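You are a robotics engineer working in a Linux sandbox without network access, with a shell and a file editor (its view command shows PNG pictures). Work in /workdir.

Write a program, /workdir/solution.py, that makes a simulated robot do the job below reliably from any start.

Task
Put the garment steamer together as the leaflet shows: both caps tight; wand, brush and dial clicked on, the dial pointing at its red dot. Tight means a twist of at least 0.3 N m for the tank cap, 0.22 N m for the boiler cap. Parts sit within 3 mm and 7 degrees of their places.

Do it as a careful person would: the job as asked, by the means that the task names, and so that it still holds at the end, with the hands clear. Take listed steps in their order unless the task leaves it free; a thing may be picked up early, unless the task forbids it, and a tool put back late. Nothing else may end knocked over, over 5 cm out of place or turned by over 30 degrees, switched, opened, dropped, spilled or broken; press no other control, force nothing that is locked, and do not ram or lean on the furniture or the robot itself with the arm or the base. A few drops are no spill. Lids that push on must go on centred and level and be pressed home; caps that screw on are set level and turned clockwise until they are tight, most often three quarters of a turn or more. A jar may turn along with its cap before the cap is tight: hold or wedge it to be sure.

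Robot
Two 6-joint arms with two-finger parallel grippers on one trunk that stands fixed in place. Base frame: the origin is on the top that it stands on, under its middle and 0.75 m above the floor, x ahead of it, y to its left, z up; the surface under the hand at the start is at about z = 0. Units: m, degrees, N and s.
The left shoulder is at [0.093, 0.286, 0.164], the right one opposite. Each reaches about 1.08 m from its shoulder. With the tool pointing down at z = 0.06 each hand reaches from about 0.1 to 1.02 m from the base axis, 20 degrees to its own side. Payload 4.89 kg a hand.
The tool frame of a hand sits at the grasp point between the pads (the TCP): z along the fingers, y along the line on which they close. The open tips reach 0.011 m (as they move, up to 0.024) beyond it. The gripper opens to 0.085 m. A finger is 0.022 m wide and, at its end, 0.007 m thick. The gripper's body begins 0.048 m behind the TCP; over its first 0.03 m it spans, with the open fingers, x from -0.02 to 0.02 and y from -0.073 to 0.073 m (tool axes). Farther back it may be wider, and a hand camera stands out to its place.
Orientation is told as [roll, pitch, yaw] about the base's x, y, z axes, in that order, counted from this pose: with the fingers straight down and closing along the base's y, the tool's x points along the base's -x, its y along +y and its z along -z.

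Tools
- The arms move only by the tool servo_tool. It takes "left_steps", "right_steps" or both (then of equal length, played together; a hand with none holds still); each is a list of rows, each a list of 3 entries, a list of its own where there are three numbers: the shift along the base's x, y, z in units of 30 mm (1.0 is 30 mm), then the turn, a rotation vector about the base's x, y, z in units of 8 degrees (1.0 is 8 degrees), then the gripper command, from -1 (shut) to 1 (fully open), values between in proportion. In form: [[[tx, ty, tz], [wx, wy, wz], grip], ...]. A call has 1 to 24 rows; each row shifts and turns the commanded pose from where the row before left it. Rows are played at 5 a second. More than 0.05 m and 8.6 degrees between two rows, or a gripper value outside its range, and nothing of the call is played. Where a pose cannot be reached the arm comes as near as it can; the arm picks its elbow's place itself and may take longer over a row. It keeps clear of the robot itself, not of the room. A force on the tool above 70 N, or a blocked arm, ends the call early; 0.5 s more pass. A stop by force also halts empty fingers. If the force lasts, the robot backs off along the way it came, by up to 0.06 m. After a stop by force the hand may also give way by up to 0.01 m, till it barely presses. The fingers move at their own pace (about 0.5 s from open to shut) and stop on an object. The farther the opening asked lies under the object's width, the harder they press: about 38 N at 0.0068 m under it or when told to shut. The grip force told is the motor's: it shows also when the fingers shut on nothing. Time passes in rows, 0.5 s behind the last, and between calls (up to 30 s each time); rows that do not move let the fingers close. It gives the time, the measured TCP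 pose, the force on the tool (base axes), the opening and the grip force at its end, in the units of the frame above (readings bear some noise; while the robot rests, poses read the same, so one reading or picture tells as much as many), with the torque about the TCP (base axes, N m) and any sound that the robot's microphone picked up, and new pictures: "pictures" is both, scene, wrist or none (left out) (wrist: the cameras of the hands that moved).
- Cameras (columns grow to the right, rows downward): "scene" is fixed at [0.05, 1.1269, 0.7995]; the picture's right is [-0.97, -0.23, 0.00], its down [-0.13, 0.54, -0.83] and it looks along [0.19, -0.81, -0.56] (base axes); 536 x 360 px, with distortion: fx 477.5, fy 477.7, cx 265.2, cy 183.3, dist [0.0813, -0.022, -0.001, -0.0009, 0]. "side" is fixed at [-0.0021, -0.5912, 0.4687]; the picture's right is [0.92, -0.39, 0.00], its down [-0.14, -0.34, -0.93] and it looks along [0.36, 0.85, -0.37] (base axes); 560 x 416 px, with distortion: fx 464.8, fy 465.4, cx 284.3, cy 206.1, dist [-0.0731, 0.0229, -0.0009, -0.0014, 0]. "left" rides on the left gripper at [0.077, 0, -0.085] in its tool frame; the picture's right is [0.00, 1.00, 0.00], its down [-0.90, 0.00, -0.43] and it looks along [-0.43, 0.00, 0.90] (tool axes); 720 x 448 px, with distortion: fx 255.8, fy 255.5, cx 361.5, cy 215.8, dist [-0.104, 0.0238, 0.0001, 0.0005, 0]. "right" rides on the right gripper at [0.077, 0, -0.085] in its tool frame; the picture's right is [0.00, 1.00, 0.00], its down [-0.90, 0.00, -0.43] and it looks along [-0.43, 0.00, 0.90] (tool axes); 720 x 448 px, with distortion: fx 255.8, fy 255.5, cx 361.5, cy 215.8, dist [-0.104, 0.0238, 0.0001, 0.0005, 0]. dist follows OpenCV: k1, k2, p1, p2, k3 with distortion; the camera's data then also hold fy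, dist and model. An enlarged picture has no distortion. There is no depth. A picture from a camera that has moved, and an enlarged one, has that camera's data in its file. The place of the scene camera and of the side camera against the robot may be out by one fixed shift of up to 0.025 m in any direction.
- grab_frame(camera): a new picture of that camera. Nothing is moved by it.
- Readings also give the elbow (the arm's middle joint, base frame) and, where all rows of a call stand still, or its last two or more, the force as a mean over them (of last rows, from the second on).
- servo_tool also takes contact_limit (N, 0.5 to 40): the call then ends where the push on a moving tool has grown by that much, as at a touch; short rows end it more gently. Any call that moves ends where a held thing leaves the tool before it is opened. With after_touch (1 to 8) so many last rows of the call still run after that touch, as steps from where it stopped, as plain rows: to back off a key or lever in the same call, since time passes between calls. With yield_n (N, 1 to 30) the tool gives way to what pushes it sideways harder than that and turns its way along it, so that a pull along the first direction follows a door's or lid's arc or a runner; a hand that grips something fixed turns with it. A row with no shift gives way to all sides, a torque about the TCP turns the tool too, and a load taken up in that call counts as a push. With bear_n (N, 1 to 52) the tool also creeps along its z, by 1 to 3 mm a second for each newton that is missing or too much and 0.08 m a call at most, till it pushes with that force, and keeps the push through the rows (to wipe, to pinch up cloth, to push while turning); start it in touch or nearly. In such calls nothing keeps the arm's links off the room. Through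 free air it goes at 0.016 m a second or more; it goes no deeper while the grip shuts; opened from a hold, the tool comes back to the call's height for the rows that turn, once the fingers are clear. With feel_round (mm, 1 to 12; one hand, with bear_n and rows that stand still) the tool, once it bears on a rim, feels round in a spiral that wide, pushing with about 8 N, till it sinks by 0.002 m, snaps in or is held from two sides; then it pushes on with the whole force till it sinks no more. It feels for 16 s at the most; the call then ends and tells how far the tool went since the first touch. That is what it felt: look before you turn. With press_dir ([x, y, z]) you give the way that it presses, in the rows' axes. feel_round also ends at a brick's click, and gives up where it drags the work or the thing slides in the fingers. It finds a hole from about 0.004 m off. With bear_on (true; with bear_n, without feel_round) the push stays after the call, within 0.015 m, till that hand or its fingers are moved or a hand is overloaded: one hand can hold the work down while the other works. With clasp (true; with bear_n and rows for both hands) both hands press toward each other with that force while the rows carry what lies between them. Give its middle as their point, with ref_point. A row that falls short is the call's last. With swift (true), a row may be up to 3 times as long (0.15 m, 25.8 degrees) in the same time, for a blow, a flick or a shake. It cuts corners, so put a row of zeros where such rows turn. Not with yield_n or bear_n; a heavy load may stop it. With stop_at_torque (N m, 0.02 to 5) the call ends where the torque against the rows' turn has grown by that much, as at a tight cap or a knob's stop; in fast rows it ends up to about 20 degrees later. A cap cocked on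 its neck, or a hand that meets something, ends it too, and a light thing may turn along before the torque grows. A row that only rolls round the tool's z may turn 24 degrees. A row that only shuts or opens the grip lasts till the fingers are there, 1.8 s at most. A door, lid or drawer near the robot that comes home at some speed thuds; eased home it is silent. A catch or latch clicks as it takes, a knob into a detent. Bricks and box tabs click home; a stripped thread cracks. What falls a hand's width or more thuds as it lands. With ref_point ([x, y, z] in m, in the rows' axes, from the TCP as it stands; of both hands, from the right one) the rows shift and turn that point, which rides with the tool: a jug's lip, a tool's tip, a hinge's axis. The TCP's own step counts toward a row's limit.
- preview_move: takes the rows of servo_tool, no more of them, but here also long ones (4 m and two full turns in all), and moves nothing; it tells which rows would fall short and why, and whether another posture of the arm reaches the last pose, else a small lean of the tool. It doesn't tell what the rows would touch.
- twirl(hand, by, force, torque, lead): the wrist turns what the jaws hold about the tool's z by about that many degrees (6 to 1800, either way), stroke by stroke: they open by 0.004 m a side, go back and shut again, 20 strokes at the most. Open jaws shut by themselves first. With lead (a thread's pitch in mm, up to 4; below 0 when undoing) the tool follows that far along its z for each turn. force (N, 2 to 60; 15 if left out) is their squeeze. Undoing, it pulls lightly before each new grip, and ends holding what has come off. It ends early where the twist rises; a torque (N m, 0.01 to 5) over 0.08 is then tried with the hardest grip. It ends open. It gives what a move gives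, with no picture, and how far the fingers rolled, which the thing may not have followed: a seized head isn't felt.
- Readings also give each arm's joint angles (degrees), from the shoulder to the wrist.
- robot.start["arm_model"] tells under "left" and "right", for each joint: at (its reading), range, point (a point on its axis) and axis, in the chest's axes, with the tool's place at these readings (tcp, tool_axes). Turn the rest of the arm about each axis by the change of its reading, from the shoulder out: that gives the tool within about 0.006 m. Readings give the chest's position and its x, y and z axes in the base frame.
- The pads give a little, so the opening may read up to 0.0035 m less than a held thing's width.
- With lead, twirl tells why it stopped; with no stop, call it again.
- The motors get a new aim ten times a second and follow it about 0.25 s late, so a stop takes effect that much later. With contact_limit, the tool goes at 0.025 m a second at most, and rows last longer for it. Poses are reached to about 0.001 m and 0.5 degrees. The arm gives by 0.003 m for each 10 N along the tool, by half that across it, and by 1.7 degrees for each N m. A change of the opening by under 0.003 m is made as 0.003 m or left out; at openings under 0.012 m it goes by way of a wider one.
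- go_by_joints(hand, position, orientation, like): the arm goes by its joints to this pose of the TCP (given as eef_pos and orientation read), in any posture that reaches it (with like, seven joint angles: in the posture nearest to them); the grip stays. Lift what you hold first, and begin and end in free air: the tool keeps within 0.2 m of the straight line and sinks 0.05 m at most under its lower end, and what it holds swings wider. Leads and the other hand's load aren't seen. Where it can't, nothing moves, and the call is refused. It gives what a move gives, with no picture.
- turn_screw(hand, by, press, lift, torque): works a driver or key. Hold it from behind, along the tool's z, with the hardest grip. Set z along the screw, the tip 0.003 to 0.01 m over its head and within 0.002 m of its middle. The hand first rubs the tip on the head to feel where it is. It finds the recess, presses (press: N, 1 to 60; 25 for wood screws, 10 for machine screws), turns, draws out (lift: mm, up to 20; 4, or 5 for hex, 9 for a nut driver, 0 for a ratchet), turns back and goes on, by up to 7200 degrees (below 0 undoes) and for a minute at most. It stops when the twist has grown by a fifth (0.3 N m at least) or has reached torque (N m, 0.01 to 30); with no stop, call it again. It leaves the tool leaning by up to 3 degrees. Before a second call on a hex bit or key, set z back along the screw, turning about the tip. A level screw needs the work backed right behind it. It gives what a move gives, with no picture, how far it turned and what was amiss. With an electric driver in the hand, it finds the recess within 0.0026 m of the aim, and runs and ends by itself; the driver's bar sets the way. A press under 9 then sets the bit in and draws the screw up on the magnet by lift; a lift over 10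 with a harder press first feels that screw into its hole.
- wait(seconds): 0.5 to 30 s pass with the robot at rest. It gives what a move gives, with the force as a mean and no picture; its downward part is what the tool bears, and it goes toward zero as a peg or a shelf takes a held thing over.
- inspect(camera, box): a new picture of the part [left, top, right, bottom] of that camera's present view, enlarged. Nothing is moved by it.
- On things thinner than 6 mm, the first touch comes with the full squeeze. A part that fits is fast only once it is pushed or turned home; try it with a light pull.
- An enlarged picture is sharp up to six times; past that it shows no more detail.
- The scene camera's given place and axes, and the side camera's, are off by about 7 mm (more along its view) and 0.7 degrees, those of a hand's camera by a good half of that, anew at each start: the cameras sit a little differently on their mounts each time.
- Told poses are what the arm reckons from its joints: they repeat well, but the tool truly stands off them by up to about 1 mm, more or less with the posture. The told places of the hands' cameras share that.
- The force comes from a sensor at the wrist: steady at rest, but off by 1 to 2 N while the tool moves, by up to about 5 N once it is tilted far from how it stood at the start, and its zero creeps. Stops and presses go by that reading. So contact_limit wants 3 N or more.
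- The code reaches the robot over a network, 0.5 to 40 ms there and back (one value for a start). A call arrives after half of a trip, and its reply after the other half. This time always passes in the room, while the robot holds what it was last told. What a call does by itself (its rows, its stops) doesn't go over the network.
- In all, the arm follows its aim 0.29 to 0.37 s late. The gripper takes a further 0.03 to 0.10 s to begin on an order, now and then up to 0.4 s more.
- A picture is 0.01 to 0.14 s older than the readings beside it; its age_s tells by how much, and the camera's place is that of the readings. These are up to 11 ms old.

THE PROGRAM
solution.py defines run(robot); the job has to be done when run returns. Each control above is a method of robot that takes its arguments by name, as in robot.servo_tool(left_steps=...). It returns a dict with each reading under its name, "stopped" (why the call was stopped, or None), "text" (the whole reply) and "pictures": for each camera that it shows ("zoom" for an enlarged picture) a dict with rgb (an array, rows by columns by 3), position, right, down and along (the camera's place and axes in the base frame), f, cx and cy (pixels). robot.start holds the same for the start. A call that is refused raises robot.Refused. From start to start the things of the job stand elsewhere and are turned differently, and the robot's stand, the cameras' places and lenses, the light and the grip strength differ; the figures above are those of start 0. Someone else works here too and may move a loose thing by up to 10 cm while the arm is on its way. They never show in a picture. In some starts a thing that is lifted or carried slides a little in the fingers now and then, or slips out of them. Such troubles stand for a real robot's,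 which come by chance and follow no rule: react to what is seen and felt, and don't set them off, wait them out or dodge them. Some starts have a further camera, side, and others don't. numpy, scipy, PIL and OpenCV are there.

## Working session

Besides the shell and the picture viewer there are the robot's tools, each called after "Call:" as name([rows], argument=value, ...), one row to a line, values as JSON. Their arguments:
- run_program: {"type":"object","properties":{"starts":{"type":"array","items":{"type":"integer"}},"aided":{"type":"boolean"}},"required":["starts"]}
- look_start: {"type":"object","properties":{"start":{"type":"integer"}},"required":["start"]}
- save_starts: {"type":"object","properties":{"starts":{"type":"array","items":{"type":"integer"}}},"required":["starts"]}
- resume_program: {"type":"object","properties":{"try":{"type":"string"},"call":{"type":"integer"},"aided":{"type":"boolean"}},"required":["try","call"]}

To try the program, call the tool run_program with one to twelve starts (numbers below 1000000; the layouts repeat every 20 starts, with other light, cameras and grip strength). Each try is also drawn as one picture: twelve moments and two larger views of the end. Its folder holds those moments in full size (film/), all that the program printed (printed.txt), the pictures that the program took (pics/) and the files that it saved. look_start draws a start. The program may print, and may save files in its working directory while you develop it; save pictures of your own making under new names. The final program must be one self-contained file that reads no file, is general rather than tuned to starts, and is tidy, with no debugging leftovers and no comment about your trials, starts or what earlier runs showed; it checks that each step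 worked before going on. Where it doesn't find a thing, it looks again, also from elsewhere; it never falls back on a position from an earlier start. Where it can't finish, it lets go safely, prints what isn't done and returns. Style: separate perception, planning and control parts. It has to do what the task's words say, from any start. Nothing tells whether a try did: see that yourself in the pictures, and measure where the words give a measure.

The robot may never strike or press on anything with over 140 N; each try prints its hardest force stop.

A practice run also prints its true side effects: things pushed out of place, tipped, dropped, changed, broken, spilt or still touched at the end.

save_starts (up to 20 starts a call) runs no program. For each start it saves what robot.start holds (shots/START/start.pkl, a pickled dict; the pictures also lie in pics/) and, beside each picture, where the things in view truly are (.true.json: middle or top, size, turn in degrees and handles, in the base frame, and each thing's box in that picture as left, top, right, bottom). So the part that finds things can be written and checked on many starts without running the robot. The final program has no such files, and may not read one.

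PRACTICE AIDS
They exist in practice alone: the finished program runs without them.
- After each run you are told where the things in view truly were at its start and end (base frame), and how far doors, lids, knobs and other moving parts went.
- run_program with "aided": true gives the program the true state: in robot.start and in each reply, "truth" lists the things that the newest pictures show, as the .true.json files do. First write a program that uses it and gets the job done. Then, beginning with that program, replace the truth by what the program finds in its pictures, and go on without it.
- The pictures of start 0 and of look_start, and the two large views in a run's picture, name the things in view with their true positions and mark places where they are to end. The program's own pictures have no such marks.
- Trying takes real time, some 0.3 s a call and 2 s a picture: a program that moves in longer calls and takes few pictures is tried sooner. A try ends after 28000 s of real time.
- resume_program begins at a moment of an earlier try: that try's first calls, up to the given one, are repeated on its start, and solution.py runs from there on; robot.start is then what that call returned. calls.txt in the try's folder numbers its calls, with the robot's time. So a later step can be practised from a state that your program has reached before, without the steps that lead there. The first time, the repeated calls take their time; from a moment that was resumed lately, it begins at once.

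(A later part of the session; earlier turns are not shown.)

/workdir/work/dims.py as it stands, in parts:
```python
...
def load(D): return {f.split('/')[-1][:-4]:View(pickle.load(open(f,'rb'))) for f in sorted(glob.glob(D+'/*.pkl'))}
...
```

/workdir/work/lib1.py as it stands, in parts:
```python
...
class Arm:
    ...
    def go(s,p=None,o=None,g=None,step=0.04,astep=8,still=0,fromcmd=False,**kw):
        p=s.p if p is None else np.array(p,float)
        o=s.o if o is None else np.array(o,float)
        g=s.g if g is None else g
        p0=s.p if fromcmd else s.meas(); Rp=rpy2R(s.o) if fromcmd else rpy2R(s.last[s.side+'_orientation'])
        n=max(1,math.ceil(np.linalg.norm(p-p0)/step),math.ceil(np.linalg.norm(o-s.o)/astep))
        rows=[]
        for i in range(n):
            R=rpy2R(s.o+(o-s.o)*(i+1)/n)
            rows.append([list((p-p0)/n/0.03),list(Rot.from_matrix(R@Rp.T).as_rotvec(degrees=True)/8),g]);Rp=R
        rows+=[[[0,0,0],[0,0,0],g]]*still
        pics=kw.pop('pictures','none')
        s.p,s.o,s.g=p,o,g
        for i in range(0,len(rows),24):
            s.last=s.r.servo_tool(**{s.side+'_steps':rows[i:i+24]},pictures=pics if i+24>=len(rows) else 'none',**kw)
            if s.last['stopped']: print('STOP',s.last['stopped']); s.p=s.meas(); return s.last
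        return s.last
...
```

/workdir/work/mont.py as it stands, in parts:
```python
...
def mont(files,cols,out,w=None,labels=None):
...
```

Call:
run_program(starts=[21,27,31,38,44,49], aided=true)

```text
start 21: the program ran to its end; ended at 76 s after 66 calls; force stops 1, the hardest at 83 N; side effects: none; picture: runs/014_start21/film.png
truly, at the start (base frame, m): steamer base middle [0.322, 0.104, 0.036], turned 71.0 degrees; limescale trap middle [0.245, 0.328, 0.032], turned -90.0 degrees; seal ring middle [0.221, -0.084, 0.008], turned -92.0 degrees; water tank middle [0.415, 0.3, 0.045], turned -90.0 degrees; filter cartridge middle [0.33, 0.326, 0.039], turned -90.0 degrees; boiler cap middle [0.293, -0.086, 0.022], turned -92.0 degrees; steam dial middle [0.211, 0.282, 0.012], turned -140.0 degrees; tank cap middle [0.285, 0.28, 0.02], turned -90.0 degrees; steam wand middle [0.429, -0.09, 0.072], turned -92.0 degrees; fabric brush middle [0.361, -0.088, 0.013], turned -92.0 degrees; front flap middle [0.575, 0.523, 0.379], turned to 0.0 degrees (shut 0.0, open 90.0); front flap middle [0.57, 0.533, 0.295], turned to 0.0 degrees (shut 0.0, open 90.0); front flap middle [0.569, 0.506, 0.462], turned to 0.0 degrees (shut 0.0, open 90.0); front flap middle [0.572, 0.537, 0.211], turned to 0.0 degrees (shut 0.0, open 90.0); steamer leaflet middle [0.69, 0.108, 0.3], turned -90.0 degrees; front flap middle [0.569, 0.498, 0.546], turned to 0.0 degrees (shut 0.0, open 90.0)
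truly, at the end (base frame, m): steamer base middle [0.322, 0.104, 0.036], turned 71.0 degrees; limescale trap middle [0.245, 0.328, 0.032], turned -90.0 degrees; seal ring middle [0.221, -0.084, 0.008], turned -92.0 degrees; water tank middle [0.415, 0.3, 0.045], turned -90.0 degrees; filter cartridge middle [0.33, 0.326, 0.039], turned -90.0 degrees; boiler cap middle [0.293, -0.086, 0.022], turned -92.0 degrees; steam dial middle [0.211, 0.282, 0.012], turned -140.0 degrees; tank cap middle [0.285, 0.28, 0.02], turned -90.0 degrees; steam wand middle [0.429, -0.09, 0.072], turned -92.0 degrees; fabric brush middle [0.361, -0.088, 0.013], turned -92.0 degrees; wand tray middle [0.329, -0.087, 0.011], turned -92.0 degrees; front flap middle [0.579, 0.165, 0.127], turned to 0.0 degrees (shut 0.0, open 90.0); tank tray middle [0.325, 0.3, 0.012], turned -90.0 degrees; front flap middle [0.573, 0.166, 0.043], turned to 0.0 degrees (shut 0.0, open 90.0); steamer leaflet middle [0.69, 0.108, 0.3], turned -90.0 degrees
truly, parts that move: front flap turns from 0 (shut) to 90 (open) degrees: 0 at the start, 0 to 0 on the way, 0 at the end; front flap turns from 0 (shut) to 90 (open) degrees: 0 at the start, 0 to 0 on the way, 0 at the end; front flap turns from 0 (shut) to 90 (open) degrees: 0 at the start, 0 to 0 on the way, 0 at the end; front flap turns from 0 (shut) to 90 (open) degrees: 0 at the start, 0 to 0 on the way, 0 at the end; front flap turns from 0 (shut) to 90 (open) degrees: 0 at the start, 0 to 0 on the way, 0 at the end; front flap turns from 0 (shut) to 90 (open) degrees: 0 at the start, 0 to 0 on the way, 0 at the end; front flap turns from 0 (shut) to 90 (open) degrees: 0 at the start, 0 to 0 on the way, 0 at the end; front flap turns from 0 (shut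) to 90 (open) degrees: 0 at the start, 0 to 0 on the way, 0 at the end
STOP stopped in row 4 (right hand): the force on the tool passed its limit at 83 N (the readings are from after the stop); the commanded pose is now the measured one

start 27: the program ran to its end; ended at 83 s after 66 calls; force stops 1, the hardest at 84 N; side effects: none; picture: runs/014_start27/film.png
truly, at the start (base frame, m): steamer base middle [0.223, 0.058, 0.036], turned -177.0 degrees; limescale trap middle [0.245, 0.278, 0.032], turned -90.0 degrees; seal ring middle [0.223, -0.127, 0.008], turned -91.0 degrees; water tank middle [0.415, 0.25, 0.045], turned -90.0 degrees; filter cartridge middle [0.33, 0.276, 0.039], turned -90.0 degrees; boiler cap middle [0.295, -0.127, 0.022], turned -91.0 degrees; steam dial middle [0.211, 0.232, 0.012], turned -140.0 degrees; tank cap middle [0.285, 0.23, 0.02], turned -90.0 degrees; steam wand middle [0.431, -0.129, 0.072], turned -91.0 degrees; fabric brush middle [0.363, -0.128, 0.013], turned -91.0 degrees; front flap middle [0.57, 0.483, 0.295], turned to 0.0 degrees (shut 0.0, open 90.0); front flap middle [0.575, 0.473, 0.379], turned to 0.0 degrees (shut 0.0, open 90.0); front flap middle [0.572, 0.487, 0.211], turned to 0.0 degrees (shut 0.0, open 90.0); front flap middle [0.569, 0.456, 0.462], turned to 0.0 degrees (shut 0.0, open 90.0); steamer leaflet middle [0.69, 0.058, 0.3], turned -90.0 degrees; dust flap middle [0.73, -0.053, 0.132], turned to 0.0 degrees (shut 0.0, open 60.0)
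truly, at the end (base frame, m): steamer base middle [0.223, 0.058, 0.036], turned -177.0 degrees; limescale trap middle [0.245, 0.278, 0.032], turned -90.0 degrees; seal ring middle [0.223, -0.127, 0.008], turned -91.0 degrees; water tank middle [0.415, 0.25, 0.045], turned -90.0 degrees; filter cartridge middle [0.33, 0.276, 0.039], turned -90.0 degrees; boiler cap middle [0.295, -0.128, 0.022], turned -91.0 degrees; steam dial middle [0.211, 0.232, 0.012], turned -140.0 degrees; tank cap middle [0.285, 0.23, 0.02], turned -90.0 degrees; steam wand middle [0.431, -0.13, 0.072], turned -91.0 degrees; fabric brush middle [0.363, -0.129, 0.013], turned -91.0 degrees; wand tray middle [0.331, -0.128, 0.011], turned -91.0 degrees; front flap middle [0.579, 0.115, 0.127], turned to 0.0 degrees (shut 0.0, open 90.0); tank tray middle [0.325, 0.25, 0.012], turned -90.0 degrees; front flap middle [0.573, 0.116, 0.043], turned to 0.0 degrees (shut 0.0, open 90.0); steamer leaflet middle [0.69, 0.058, 0.3], turned -90.0 degrees; mailer box lid middle [0.728, 0.114, 0.166], turned to -0.0 degrees (shut 0.0, open 112.0)
truly, parts that move: front flap turns from 0 (shut) to 90 (open) degrees: 0 at the start, 0 to 0 on the way, 0 at the end; front flap turns from 0 (shut) to 90 (open) degrees: 0 at the start, 0 to 0 on the way, 0 at the end; front flap turns from 0 (shut) to 90 (open) degrees: 0 at the start, 0 to 0 on the way, 0 at the end; front flap turns from 0 (shut) to 90 (open) degrees: 0 at the start, 0 to 0 on the way, 0 at the end; dust flap turns from 0 (shut) to 60 (open) degrees: 0 at the start, 0 to 0 on the way, 0 at the end; front flap turns from 0 (shut) to 90 (open) degrees: 0 at the start, 0 to 0 on the way, 0 at the end; front flap turns from 0 (shut) to 90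 (open) degrees: 0 at the start, 0 to 0 on the way, 0 at the end; front flap turns from 0 (shut) to 90 (open) degrees: 0 at the start, 0 to 0 on the way, 0 at the end
STOP stopped in row 4 (right hand): the force on the tool passed its limit at 84 N (the readings are from after the stop); the commanded pose is now the measured one

start 31: the program ran to its end; ended at 80 s after 103 calls; force stops 1, the hardest at 87 N; side effects: none; picture: runs/014_start31/film.png
truly, at the start (base frame, m): steamer base middle [0.206, 0.009, 0.036], turned 173.0 degrees; limescale trap middle [0.245, 0.228, 0.032], turned -90.0 degrees; seal ring middle [0.224, -0.187, 0.008], turned -90.0 degrees; water tank middle [0.415, 0.2, 0.045], turned -90.0 degrees; filter cartridge middle [0.33, 0.226, 0.039], turned -90.0 degrees; boiler cap middle [0.296, -0.188, 0.022], turned -90.0 degrees; steam dial middle [0.211, 0.182, 0.012], turned -140.0 degrees; tank cap middle [0.285, 0.18, 0.02], turned -90.0 degrees; steam wand middle [0.432, -0.188, 0.072], turned -90.0 degrees; fabric brush middle [0.364, -0.188, 0.013], turned -90.0 degrees; front flap middle [0.57, 0.433, 0.295], turned to 0.0 degrees (shut 0.0, open 90.0); front flap middle [0.575, 0.423, 0.379], turned to 0.0 degrees (shut 0.0, open 90.0); front flap middle [0.569, 0.406, 0.462], turned to 0.0 degrees (shut 0.0, open 90.0); front flap middle [0.572, 0.437, 0.211], turned to 0.0 degrees (shut 0.0, open 90.0); dust flap middle [0.73, -0.103, 0.132], turned to 0.0 degrees (shut 0.0, open 60.0); steamer leaflet middle [0.69, 0.008, 0.3], turned -90.0 degrees
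truly, at the end (base frame, m): steamer base middle [0.206, 0.009, 0.036], turned 173.0 degrees; limescale trap middle [0.245, 0.228, 0.032], turned -90.0 degrees; seal ring middle [0.224, -0.188, 0.008], turned -90.0 degrees; water tank middle [0.415, 0.2, 0.045], turned -90.0 degrees; filter cartridge middle [0.33, 0.226, 0.039], turned -90.0 degrees; boiler cap middle [0.296, -0.188, 0.022], turned -90.0 degrees; steam dial middle [0.211, 0.182, 0.012], turned -140.0 degrees; tank cap middle [0.285, 0.18, 0.02], turned -90.0 degrees; steam wand middle [0.432, -0.19, 0.072], turned -90.0 degrees; fabric brush middle [0.364, -0.189, 0.013], turned -90.0 degrees; tank tray middle [0.325, 0.2, 0.012], turned -90.0 degrees; front flap middle [0.579, 0.065, 0.127], turned to 0.0 degrees (shut 0.0, open 90.0); front flap middle [0.573, 0.066, 0.043], turned to 0.0 degrees (shut 0.0, open 90.0); wand tray middle [0.332, -0.188, 0.011], turned -90.0 degrees; steamer leaflet middle [0.69, 0.008, 0.3], turned -90.0 degrees; bagged navy top middle [0.317, 0.427, 0.032], turned -88.0 degrees
truly, parts that move: front flap turns from 0 (shut) to 90 (open) degrees: 0 at the start, 0 to 0 on the way, 0 at the end; front flap turns from 0 (shut) to 90 (open) degrees: 0 at the start, 0 to 0 on the way, 0 at the end; front flap turns from 0 (shut) to 90 (open) degrees: 0 at the start, 0 to 0 on the way, 0 at the end; front flap turns from 0 (shut) to 90 (open) degrees: 0 at the start, 0 to 0 on the way, 0 at the end; dust flap turns from 0 (shut) to 60 (open) degrees: 0 at the start, 0 to 0 on the way, 0 at the end; front flap turns from 0 (shut) to 90 (open) degrees: 0 at the start, 0 to 0 on the way, 0 at the end; front flap turns from 0 (shut) to 90 (open) degrees: 0 at the start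, 0 to 0 on the way, 0 at the end; front flap turns from 0 (shut) to 90 (open) degrees: 0 at the start, 0 to 0 on the way, 0 at the end
ot_top_z': [0.0, 0.024]}, {'name': 'front flap', 'centre': [0.579, 0.065, 0.127], 'handles': [[0.575, 0.065, 0.09]], 'moves': 'turns', 'axis': [0.0, 1.0, 0.0], 'pivot': [0.576, 0.065, 0.165], 'now': 0.0, 'shut_open': [0.0, 90.0]}, {'name': 'front flap', 'centre': [0.573, 0.066, 0.043], 'handles': [[0.568, 0.066, 0.006]], 'moves': 'turns', 'axis': [0.0, 1.0, 0.0], 'pivot': [0.569, 0.066, 0.082], 'now': 0.0, 'shut_open': [0.0, 90.0]}, {'name': 'wand tray', 'centre': [0.332, -0.188, 0.011], 'size': [0.1, 0.28, 0.022], 'yaw': -90.0, 'tilt': 0, 'foot_top_z': [0.0, 0.022]}, {'name': 'steamer leaflet', 'centre': [0.69, 0.008, 0.3], 'size': [0.42, 0.193, 0.265], 'yaw': -90.0, 'tilt': 0, 'foot_top_z': [0.167, 0.433]}, {'name': 'bagged navy top', 'centre': [0.317, 0.427, 0.032], 'size': [0.335, 0.246, 0.054], 'yaw': -88.0, 'tilt': 1, 'foot_top_z': [0.003, 0.061]}]}
(0.13, 0, 0.21) -90 every row is in reach
(0.13, 0, 0.21) -30 every row is in reach
(0.13, 0, 0.21) 30 every row is in reach
(0.13, 0, 0.21) 90 every row is in reach
(0.13, 0, 0.21) 150 every row is in reach
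(0.13, 0, 0.21) 210 every row is in reach
(0.119, 0.07, 0.21) -90 every row is in reach
(0.119, 0.07, 0.21) -30 every row is in reach
(0.119, 0.07, 0.21) 30 every row is in reach
(0.119, 0.07, 0.21) 90 every row is in reach
(0.119, 0.07, 0.21) 150 every row is in reach
(0.119, 0.07, 0.21) 210 every row is in reach
(0.149, 0.085, 0.12) -90 every row is in reach
(0.149, 0.085, 0.12) -30 every row is in reach
(0.149, 0.085, 0.12) 30 every row is in reach
(0.149, 0.085, 0.12) 90 every row is in reach
(0.149, 0.085, 0.12) 150 every row is in reach
(0.149, 0.085, 0.12) 210 every row is in reach
(0.189, -0.011, 0.095) -90 every row is in reach
(0.189, -0.011, 0.095) -30 every row is in reach
(0.189, -0.011, 0.095) 30 every row is in reach
(0.189, -0.011, 0.095) 90 every row is in reach
(0.189, -0.011, 0.095) 150 every row is in reach
(0.189, -0.011, 0.095) 210 every row is in reach
(0.08, 0, 0.25) -90 every row is in reach
(0.08, 0, 0.25) -30 every row is in reach
(0.08, 0, 0.25) 30 every row is in reach
(0.08, 0, 0.25) 90 every row is in reach
(0.08, 0, 0.25) 150 every row is in reach
(0.08, 0, 0.25) 210 every row is in reach
(0.165, 0.044, 0.075) -90 every row is in reach
(0.165, 0.044, 0.075) -30 every row is in reach
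(0.165, 0.044, 0.075) 30 every row is in reach
(0.165, 0.044, 0.075) 90 every row is in reach
(0.165, 0.044, 0.075) 150 every row is in reach
(0.165, 0.044, 0.075) 210 every row is in reach

start 38: the program ran to its end; ended at 78 s after 66 calls; force stops 0; side effects: none; picture: runs/014_start38/film.png
truly, at the start (base frame, m): steamer base middle [0.311, 0.165, 0.036], turned -172.0 degrees; limescale trap middle [0.245, 0.328, 0.032], turned -90.0 degrees; seal ring middle [0.279, -0.052, 0.009], turned -30.0 degrees; water tank middle [0.415, 0.3, 0.045], turned -90.0 degrees; filter cartridge middle [0.33, 0.326, 0.039], turned -90.0 degrees; boiler cap middle [0.288, -0.12, 0.022], turned 0.0 degrees; steam dial middle [0.211, 0.282, 0.012], turned -140.0 degrees; tank cap middle [0.285, 0.28, 0.02], turned -90.0 degrees; steam wand middle [0.425, -0.1, 0.072], turned -90.0 degrees; fabric brush middle [0.357, -0.1, 0.013], turned -90.0 degrees; front flap middle [0.57, 0.533, 0.295], turned to 0.0 degrees (shut 0.0, open 90.0); front flap middle [0.575, 0.523, 0.379], turned to 0.0 degrees (shut 0.0, open 90.0); front flap middle [0.572, 0.537, 0.211], turned to 0.0 degrees (shut 0.0, open 90.0); front flap middle [0.569, 0.506, 0.462], turned to 0.0 degrees (shut 0.0, open 90.0); front flap middle [0.578, 0.54, 0.127], turned to 0.0 degrees (shut 0.0, open 90.0); mailer box lid middle [0.718, 0.533, 0.334], turned to -0.0 degrees (shut 0.0, open 112.0)
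truly, at the end (base frame, m): steamer base middle [0.311, 0.165, 0.036], turned -172.0 degrees; limescale trap middle [0.245, 0.328, 0.032], turned -90.0 degrees; seal ring middle [0.279, -0.051, 0.009], turned -30.0 degrees; water tank middle [0.415, 0.3, 0.045], turned -90.0 degrees; filter cartridge middle [0.33, 0.326, 0.039], turned -90.0 degrees; boiler cap middle [0.288, -0.12, 0.022], turned 0.0 degrees; steam dial middle [0.211, 0.282, 0.012], turned -140.0 degrees; tank cap middle [0.285, 0.28, 0.02], turned -90.0 degrees; steam wand middle [0.425, -0.1, 0.072], turned -90.0 degrees; fabric brush middle [0.357, -0.1, 0.013], turned -90.0 degrees; wand tray middle [0.325, -0.1, 0.011], turned -90.0 degrees; front flap middle [0.579, 0.165, 0.127], turned to 0.0 degrees (shut 0.0, open 90.0); tank tray middle [0.325, 0.3, 0.012], turned -90.0 degrees; front flap middle [0.573, 0.166, 0.043], turned to 0.0 degrees (shut 0.0, open 90.0); steamer leaflet middle [0.69, 0.108, 0.3], turned -90.0 degrees
truly, parts that move: front flap turns from 0 (shut) to 90 (open) degrees: 0 at the start, 0 to 0 on the way, 0 at the end; front flap turns from 0 (shut) to 90 (open) degrees: 0 at the start, 0 to 0 on the way, 0 at the end; front flap turns from 0 (shut) to 90 (open) degrees: 0 at the start, 0 to 0 on the way, 0 at the end; front flap turns from 0 (shut) to 90 (open) degrees: 0 at the start, 0 to 0 on the way, 0 at the end; front flap turns from 0 (shut) to 90 (open) degrees: 0 at the start, 0 to 0 on the way, 0 at the end; mailer box lid turns from 0 (shut) to 112 (open) degrees: -0 at the start, -0 to -0 on the way, -0 at the end; front flap turns from 0 (shut) to 90 (open) degrees: 0 at the start, 0 to 0 on the way, 0 at the end; front flap turns from 0 (shut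) to 90 (open) degrees: 0 at the start, 0 to 0 on the way, 0 at the end

start 44: the program ran to its end; ended at 78 s after 66 calls; force stops 0; side effects: none; picture: runs/014_start44/film.png
truly, at the start (base frame, m): steamer base middle [0.304, 0.106, 0.036], turned -64.0 degrees; limescale trap middle [0.245, 0.328, 0.032], turned -90.0 degrees; seal ring middle [0.225, -0.084, 0.008], turned -89.0 degrees; water tank middle [0.415, 0.3, 0.045], turned -90.0 degrees; filter cartridge middle [0.33, 0.326, 0.039], turned -90.0 degrees; boiler cap middle [0.297, -0.083, 0.022], turned -89.0 degrees; steam dial middle [0.211, 0.282, 0.012], turned -140.0 degrees; tank cap middle [0.285, 0.28, 0.02], turned -90.0 degrees; steam wand middle [0.433, -0.081, 0.072], turned -89.0 degrees; fabric brush middle [0.364, -0.082, 0.013], turned -89.0 degrees; steamer leaflet middle [0.69, 0.108, 0.3], turned -90.0 degrees; front flap middle [0.57, 0.533, 0.295], turned to 0.0 degrees (shut 0.0, open 90.0); dust flap middle [0.73, -0.003, 0.132], turned to 0.0 degrees (shut 0.0, open 60.0); front flap middle [0.575, 0.523, 0.379], turned to 0.0 degrees (shut 0.0, open 90.0); front flap middle [0.572, 0.537, 0.211], turned to 0.0 degrees (shut 0.0, open 90.0); front flap middle [0.579, 0.165, 0.127], turned to 0.0 degrees (shut 0.0, open 90.0)
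truly, at the end (base frame, m): steamer base middle [0.304, 0.106, 0.036], turned -64.0 degrees; limescale trap middle [0.245, 0.328, 0.032], turned -90.0 degrees; seal ring middle [0.225, -0.084, 0.008], turned -89.0 degrees; water tank middle [0.415, 0.3, 0.045], turned -90.0 degrees; filter cartridge middle [0.33, 0.326, 0.039], turned -90.0 degrees; boiler cap middle [0.297, -0.083, 0.022], turned -89.0 degrees; steam dial middle [0.211, 0.282, 0.012], turned -140.0 degrees; tank cap middle [0.285, 0.28, 0.02], turned -90.0 degrees; steam wand middle [0.433, -0.081, 0.072], turned -89.0 degrees; fabric brush middle [0.364, -0.082, 0.013], turned -89.0 degrees; wand tray middle [0.333, -0.082, 0.011], turned -89.0 degrees; front flap middle [0.579, 0.165, 0.127], turned to 0.0 degrees (shut 0.0, open 90.0); tank tray middle [0.325, 0.3, 0.012], turned -90.0 degrees; front flap middle [0.573, 0.166, 0.043], turned to 0.0 degrees (shut 0.0, open 90.0); steamer leaflet middle [0.69, 0.108, 0.3], turned -90.0 degrees; dust flap middle [0.73, -0.003, 0.132], turned to 0.0 degrees (shut 0.0, open 60.0)
truly, parts that move: front flap turns from 0 (shut) to 90 (open) degrees: 0 at the start, 0 to 0 on the way, 0 at the end; dust flap turns from 0 (shut) to 60 (open) degrees: 0 at the start, 0 to 0 on the way, 0 at the end; front flap turns from 0 (shut) to 90 (open) degrees: 0 at the start, 0 to 0 on the way, 0 at the end; front flap turns from 0 (shut) to 90 (open) degrees: 0 at the start, 0 to 0 on the way, 0 at the end; front flap turns from 0 (shut) to 90 (open) degrees: 0 at the start, 0 to 0 on the way, 0 at the end; front flap turns from 0 (shut) to 90 (open) degrees: 0 at the start, 0 to 0 on the way, 0 at the end; front flap turns from 0 (shut) to 90 (open) degrees: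 0 at the start, 0 to 0 on the way, 0 at the end; front flap turns from 0 (shut) to 90 (open) degrees: 0 at the start, 0 to 0 on the way, 0 at the end

start 49: the program ran to its end; ended at 82 s after 66 calls; force stops 1, the hardest at 79 N; side effects: none; picture: runs/014_start49/film.png
truly, at the start (base frame, m): steamer base middle [0.309, 0.113, 0.036], turned 19.0 degrees; limescale trap middle [0.245, 0.328, 0.032], turned -90.0 degrees; seal ring middle [0.224, -0.091, 0.008], turned -91.0 degrees; water tank middle [0.415, 0.3, 0.045], turned -90.0 degrees; filter cartridge middle [0.33, 0.326, 0.039], turned -90.0 degrees; boiler cap middle [0.301, -0.109, 0.022], turned 5.0 degrees; steam dial middle [0.211, 0.282, 0.012], turned -140.0 degrees; tank cap middle [0.285, 0.28, 0.02], turned -90.0 degrees; steam wand middle [0.432, -0.095, 0.072], turned -91.0 degrees; fabric brush middle [0.364, -0.094, 0.013], turned -91.0 degrees; front flap middle [0.57, 0.533, 0.295], turned to 0.0 degrees (shut 0.0, open 90.0); front flap middle [0.575, 0.523, 0.379], turned to 0.0 degrees (shut 0.0, open 90.0); front flap middle [0.569, 0.506, 0.462], turned to 0.0 degrees (shut 0.0, open 90.0); front flap middle [0.572, 0.537, 0.211], turned to 0.0 degrees (shut 0.0, open 90.0); steamer leaflet middle [0.69, 0.108, 0.3], turned -90.0 degrees; front flap middle [0.569, 0.498, 0.546], turned to 0.0 degrees (shut 0.0, open 90.0)
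truly, at the end (base frame, m): steamer base middle [0.309, 0.113, 0.036], turned 19.0 degrees; limescale trap middle [0.245, 0.328, 0.032], turned -90.0 degrees; seal ring middle [0.224, -0.092, 0.008], turned -91.0 degrees; water tank middle [0.415, 0.3, 0.045], turned -90.0 degrees; filter cartridge middle [0.33, 0.326, 0.039], turned -90.0 degrees; boiler cap middle [0.301, -0.109, 0.022], turned 5.0 degrees; steam dial middle [0.211, 0.282, 0.012], turned -140.0 degrees; tank cap middle [0.285, 0.28, 0.02], turned -90.0 degrees; steam wand middle [0.432, -0.096, 0.072], turned -91.0 degrees; fabric brush middle [0.364, -0.095, 0.013], turned -91.0 degrees; wand tray middle [0.332, -0.094, 0.011], turned -91.0 degrees; front flap middle [0.579, 0.165, 0.127], turned to 0.0 degrees (shut 0.0, open 90.0); tank tray middle [0.325, 0.3, 0.012], turned -90.0 degrees; front flap middle [0.573, 0.166, 0.043], turned to 0.0 degrees (shut 0.0, open 90.0); steamer leaflet middle [0.69, 0.108, 0.3], turned -90.0 degrees
truly, parts that move: front flap turns from 0 (shut) to 90 (open) degrees: 0 at the start, 0 to 0 on the way, 0 at the end; front flap turns from 0 (shut) to 90 (open) degrees: 0 at the start, 0 to 0 on the way, 0 at the end; front flap turns from 0 (shut) to 90 (open) degrees: 0 at the start, 0 to 0 on the way, 0 at the end; front flap turns from 0 (shut) to 90 (open) degrees: 0 at the start, 0 to 0 on the way, 0 at the end; front flap turns from 0 (shut) to 90 (open) degrees: 0 at the start, 0 to 0 on the way, 0 at the end; front flap turns from 0 (shut) to 90 (open) degrees: 0 at the start, 0 to 0 on the way, 0 at the end; front flap turns from 0 (shut) to 90 (open) degrees: 0 at the start, 0 to 0 on the way, 0 at the end; front flap turns from 0 (shut)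 to 90 (open) degrees: 0 at the start, 0 to 0 on the way, 0 at the end
STOP stopped in row 4 (right hand): the force on the tool passed its limit at 79 N (the readings are from after the stop); the commanded pose is now the measured one
```

```bash
ls /workdir/runs
```

```text
002_start0
003_start0
004_start0
005_start0
006_start0
007_start0
008_start0
009_start0
010_start0
011_start0
012_start0
013_start0
014_start21
014_start27
014_start31
014_start38
014_start44
014_start49
```

```bash
cd /workdir; grep -n -i stop runs/014_start*/calls.txt | head; cat > /tmp/a.py <<'EOF'
import pickle,sys
sys.path.insert(0,'work');import mont,numpy as np
for s in (21,49):
    R=pickle.load(open(f'runs/014_start{s}/rec.pkl','rb'))
    for r in R: print(s,r['tag'],r['tcp'],r['rpy'])
mont.mont([r['pic']['rgb'][:,:,::-1].copy() for r in R],5,'work/m.png',400)
EOF
python3 /tmp/a.py; head -c 600 runs/014_start31/printed.txt; sed -n 1,70p runs/014_start21/calls.txt | tr '\n' ';' | sed 's/servo_tool//g'
```

```text
21 survey [0.3101, 0.2601, 0.2703] [-0.1, 0.0, 0.0]
21 survey [0.3109, 0.0794, 0.2695] [0.2, 0.1, 0.0]
21 survey [0.3096, -0.0998, 0.2704] [0.2, 0.1, 0.0]
21 base [0.3458, 0.0637, 0.1548] [-0.1, -0.1, -59.8]
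21 base [0.3631, 0.1276, 0.155] [-0.2, 0.0, 30.1]
21 base [0.2979, 0.1441, 0.1549] [0.0, 0.1, 119.8]
21 base [0.2778, 0.0874, 0.1555] [0.0, -0.2, -160.2]
21 over limescale trap [0.2829, 0.3955, 0.1139] [0.1, 0.2, 59.9]
21 hover limescale trap [0.2455, 0.3275, 0.1088] [0.1, 0.1, 60.0]
21 over filter cartridge [0.4025, 0.3529, 0.1286] [0.0, 0.1, 20.4]
21 hover filter cartridge [0.3296, 0.3265, 0.1243] [0.0, -0.2, 20.0]
21 over tank cap [0.2852, 0.3573, 0.09] [0.0, 0.0, 89.8]
21 hover tank cap [0.2851, 0.2797, 0.0848] [0.0, 0.0, 90.2]
21 over steam dial [0.2833, 0.2557, 0.0752] [-0.1, -0.1, -20.2]
21 hover steam dial [0.2106, 0.2821, 0.0695] [-0.1, -0.1, -20.1]
21 over water tank [0.4933, 0.2994, 0.1402] [0.3, 0.4, -0.1]
21 hover water tank [0.4144, 0.3, 0.1362] [0.0, 0.0, 0.4]
21 side water tank [0.3651, 0.3003, 0.1357] [-0.1, 0.0, -0.1]
21 over steam wand [0.4291, -0.0131, 0.1945] [-0.3, -0.1, 90.2]
21 hover steam wand [0.4285, -0.0903, 0.1888] [0.4, 0.0, 90.1]
21 side steam wand [0.3792, -0.0903, 0.1887] [0.0, -0.1, -0.1]
21 over fabric brush [0.3606, -0.0107, 0.1546] [-0.1, 0.3, 89.7]
21 hover fabric brush [0.3666, -0.0684, 0.1085] [-6.3, 0.0, 92.2]
21 over boiler cap [0.2935, -0.0088, 0.1563] [1.2, -0.6, 89.4]
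21 hover boiler cap [0.2929, -0.0867, 0.0891] [0.2, 0.1, 90.1]
21 over seal ring [0.2982, -0.084, 0.0673] [-0.1, 0.0, -0.1]
21 hover seal ring [0.2208, -0.0837, 0.0624] [-0.1, -0.1, -0.1]
49 survey [0.3101, 0.2608, 0.2692] [0.0, 0.0, 0.0]
49 survey [0.31, 0.0792, 0.2698] [0.0, 0.2, 0.0]
49 survey [0.3104, -0.0997, 0.2703] [0.0, 0.2, 0.0]
49 base [0.3327, 0.0729, 0.1554] [0.3, -0.3, -59.7]
49 base [0.3495, 0.1359, 0.1553] [-0.3, 0.1, 29.7]
49 base [0.2857, 0.1539, 0.1549] [0.0, 0.1, 119.9]
49 base [0.2646, 0.0971, 0.1551] [-0.1, 0.0, -159.8]
49 over limescale trap [0.2843, 0.3938, 0.1131] [0.0, -0.2, 59.9]
49 hover limescale trap [0.2448, 0.3282, 0.1098] [-0.1, 0.2, 59.9]
49 over filter cartridge [0.4032, 0.3521, 0.1284] [0.3, 0.2, 20.2]
49 hover filter cartridge [0.3296, 0.3259, 0.124] [-0.1, -0.3, 19.8]
49 over tank cap [0.2852, 0.3579, 0.0901] [0.1, 0.1, 90.0]
49 hover tank cap [0.2844, 0.28, 0.0848] [0.1, 0.0, 89.9]
49 over steam dial [0.2833, 0.2559, 0.0752] [0.1, -0.1, -19.7]
49 hover steam dial [0.2102, 0.2819, 0.0702] [-0.4, -0.1, -20.1]
49 over water tank [0.492, 0.2991, 0.1409] [0.1, 0.4, 0.1]
49 hover water tank [0.4152, 0.3007, 0.1359] [-0.1, -0.1, 0.1]
49 side water tank [0.3651, 0.2997, 0.1363] [-0.1, -0.1, 0.1]
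49 over steam wand [0.4322, -0.0177, 0.1946] [-0.4, 0.1, 90.1]
49 hover steam wand [0.4318, -0.0958, 0.1882] [0.3, 0.1, 90.1]
49 side steam wand [0.3815, -0.0944, 0.1895] [-0.1, -0.1, 0.1]
49 over fabric brush [0.3641, -0.0172, 0.1546] [0.4, 0.3, 89.6]
49 hover fabric brush [0.3697, -0.075, 0.1076] [-6.5, 0.7, 92.4]
49 over boiler cap [0.3012, -0.0313, 0.1575] [1.4, -0.7, 89.1]
49 hover boiler cap [0.3012, -0.1102, 0.0917] [0.0, -0.1, 90.1]
49 over seal ring [0.301, -0.0921, 0.067] [0.2, 0.0, 0.0]
49 hover seal ring [0.2238, -0.0916, 0.0612] [-0.3, 0.2, 0.0]
STOP stopped in row 4 (right hand): the force on the tool passed its limit at 87 N (the readings are from after the stop); the commanded pose is now the measured one
{'stopped': None, 'text': 'every row is in reach', 'every row is in reach': '', 'truth': [{'name': 'steamer base', 'centre': [0.206, 0.009, 0.036], 'size': [0.2, 0.11, 0.072], 'yaw': 173.0, 'tilt': 0, 'foot_top_z': [0.0, 0.072]}, {'name': 'limescale trap', 'centre': [0.245, 0.228, 0.032], 'size': [0.027, 0.027, 0.055], 'yaw': -90.0, 'tilt': 0, 'foot_top_z': [0.004, 0.059]}, {'name': 'seal ring', 'centre': [0.224, -0.188, 0.008], '1 1.4 s ;2 2.5 s ;3 4.0 s ;4 5.8 s ;5 7.4 s ;6 9.0 s ;7 10.6 s ;8 11.8 s ;9 14.0 s ;10 14.0 s inspect;11 15.8 s ;12 15.8 s inspect;13 17.6 s ;14 17.6 s inspect;15 20.1 s ;16 20.1 s inspect;17 23.3 s ;18 23.3 s inspect;19 26.5 s ;20 26.5 s inspect;21 29.3 s ;22 29.3 s inspect;23 33.7 s ;24 33.8 s inspect;25 35.0 s ;26 35.0 s inspect;27 36.8 s ;28 36.8 s inspect;29 38.0 s ;30 38.0 s inspect;31 40.6 s ;32 40.6 s inspect;33 41.8 s ;34 41.8 s inspect;35 45.5 s ;36 45.5 s inspect;37 46.7 s ;38 46.7 s inspect;39 48.1 s ;40 50.5 s ;41 50.5 s inspect;42 51.7 s ;43 51.7 s inspect;44 52.9 s ;45 52.9 s inspect;46 53.9 s ;47 57.1 s ;48 57.1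 s inspect;49 58.4 s ;50 58.4 s inspect;51 61.6 s ;52 61.6 s inspect;53 62.4 s ;54 65.6 s ;55 65.6 s inspect;56 67.0 s ;57 67.0 s inspect;58 68.4 s ;59 68.4 s inspect;60 69.8 s ;61 69.8 s inspect;62 73.0 s ;63 73.0 s inspect;64 74.2 s ;65 74.3 s inspect;66 76.3 s ;
```

View /workdir/work/m.png

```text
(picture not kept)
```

```bash
cd /workdir; ls runs/014_start49; python3 - <<'EOF'
import pickle,sys,cv2,numpy as np
sys.path.insert(0,'work');import mont
ims=[]
for s in (21,27,31,38,44,49):
    R=pickle.load(open(f'runs/014_start{s}/rec.pkl','rb'))
    ims+=[r['pic']['rgb'][:,:,::-1].copy() for r in R if r['tag']=='survey']
mont.mont(ims,3,'work/m.png',600)
EOF
```

```text
calls.txt
film
film.png
pics
printed.txt
rec.pkl
solution.py
```

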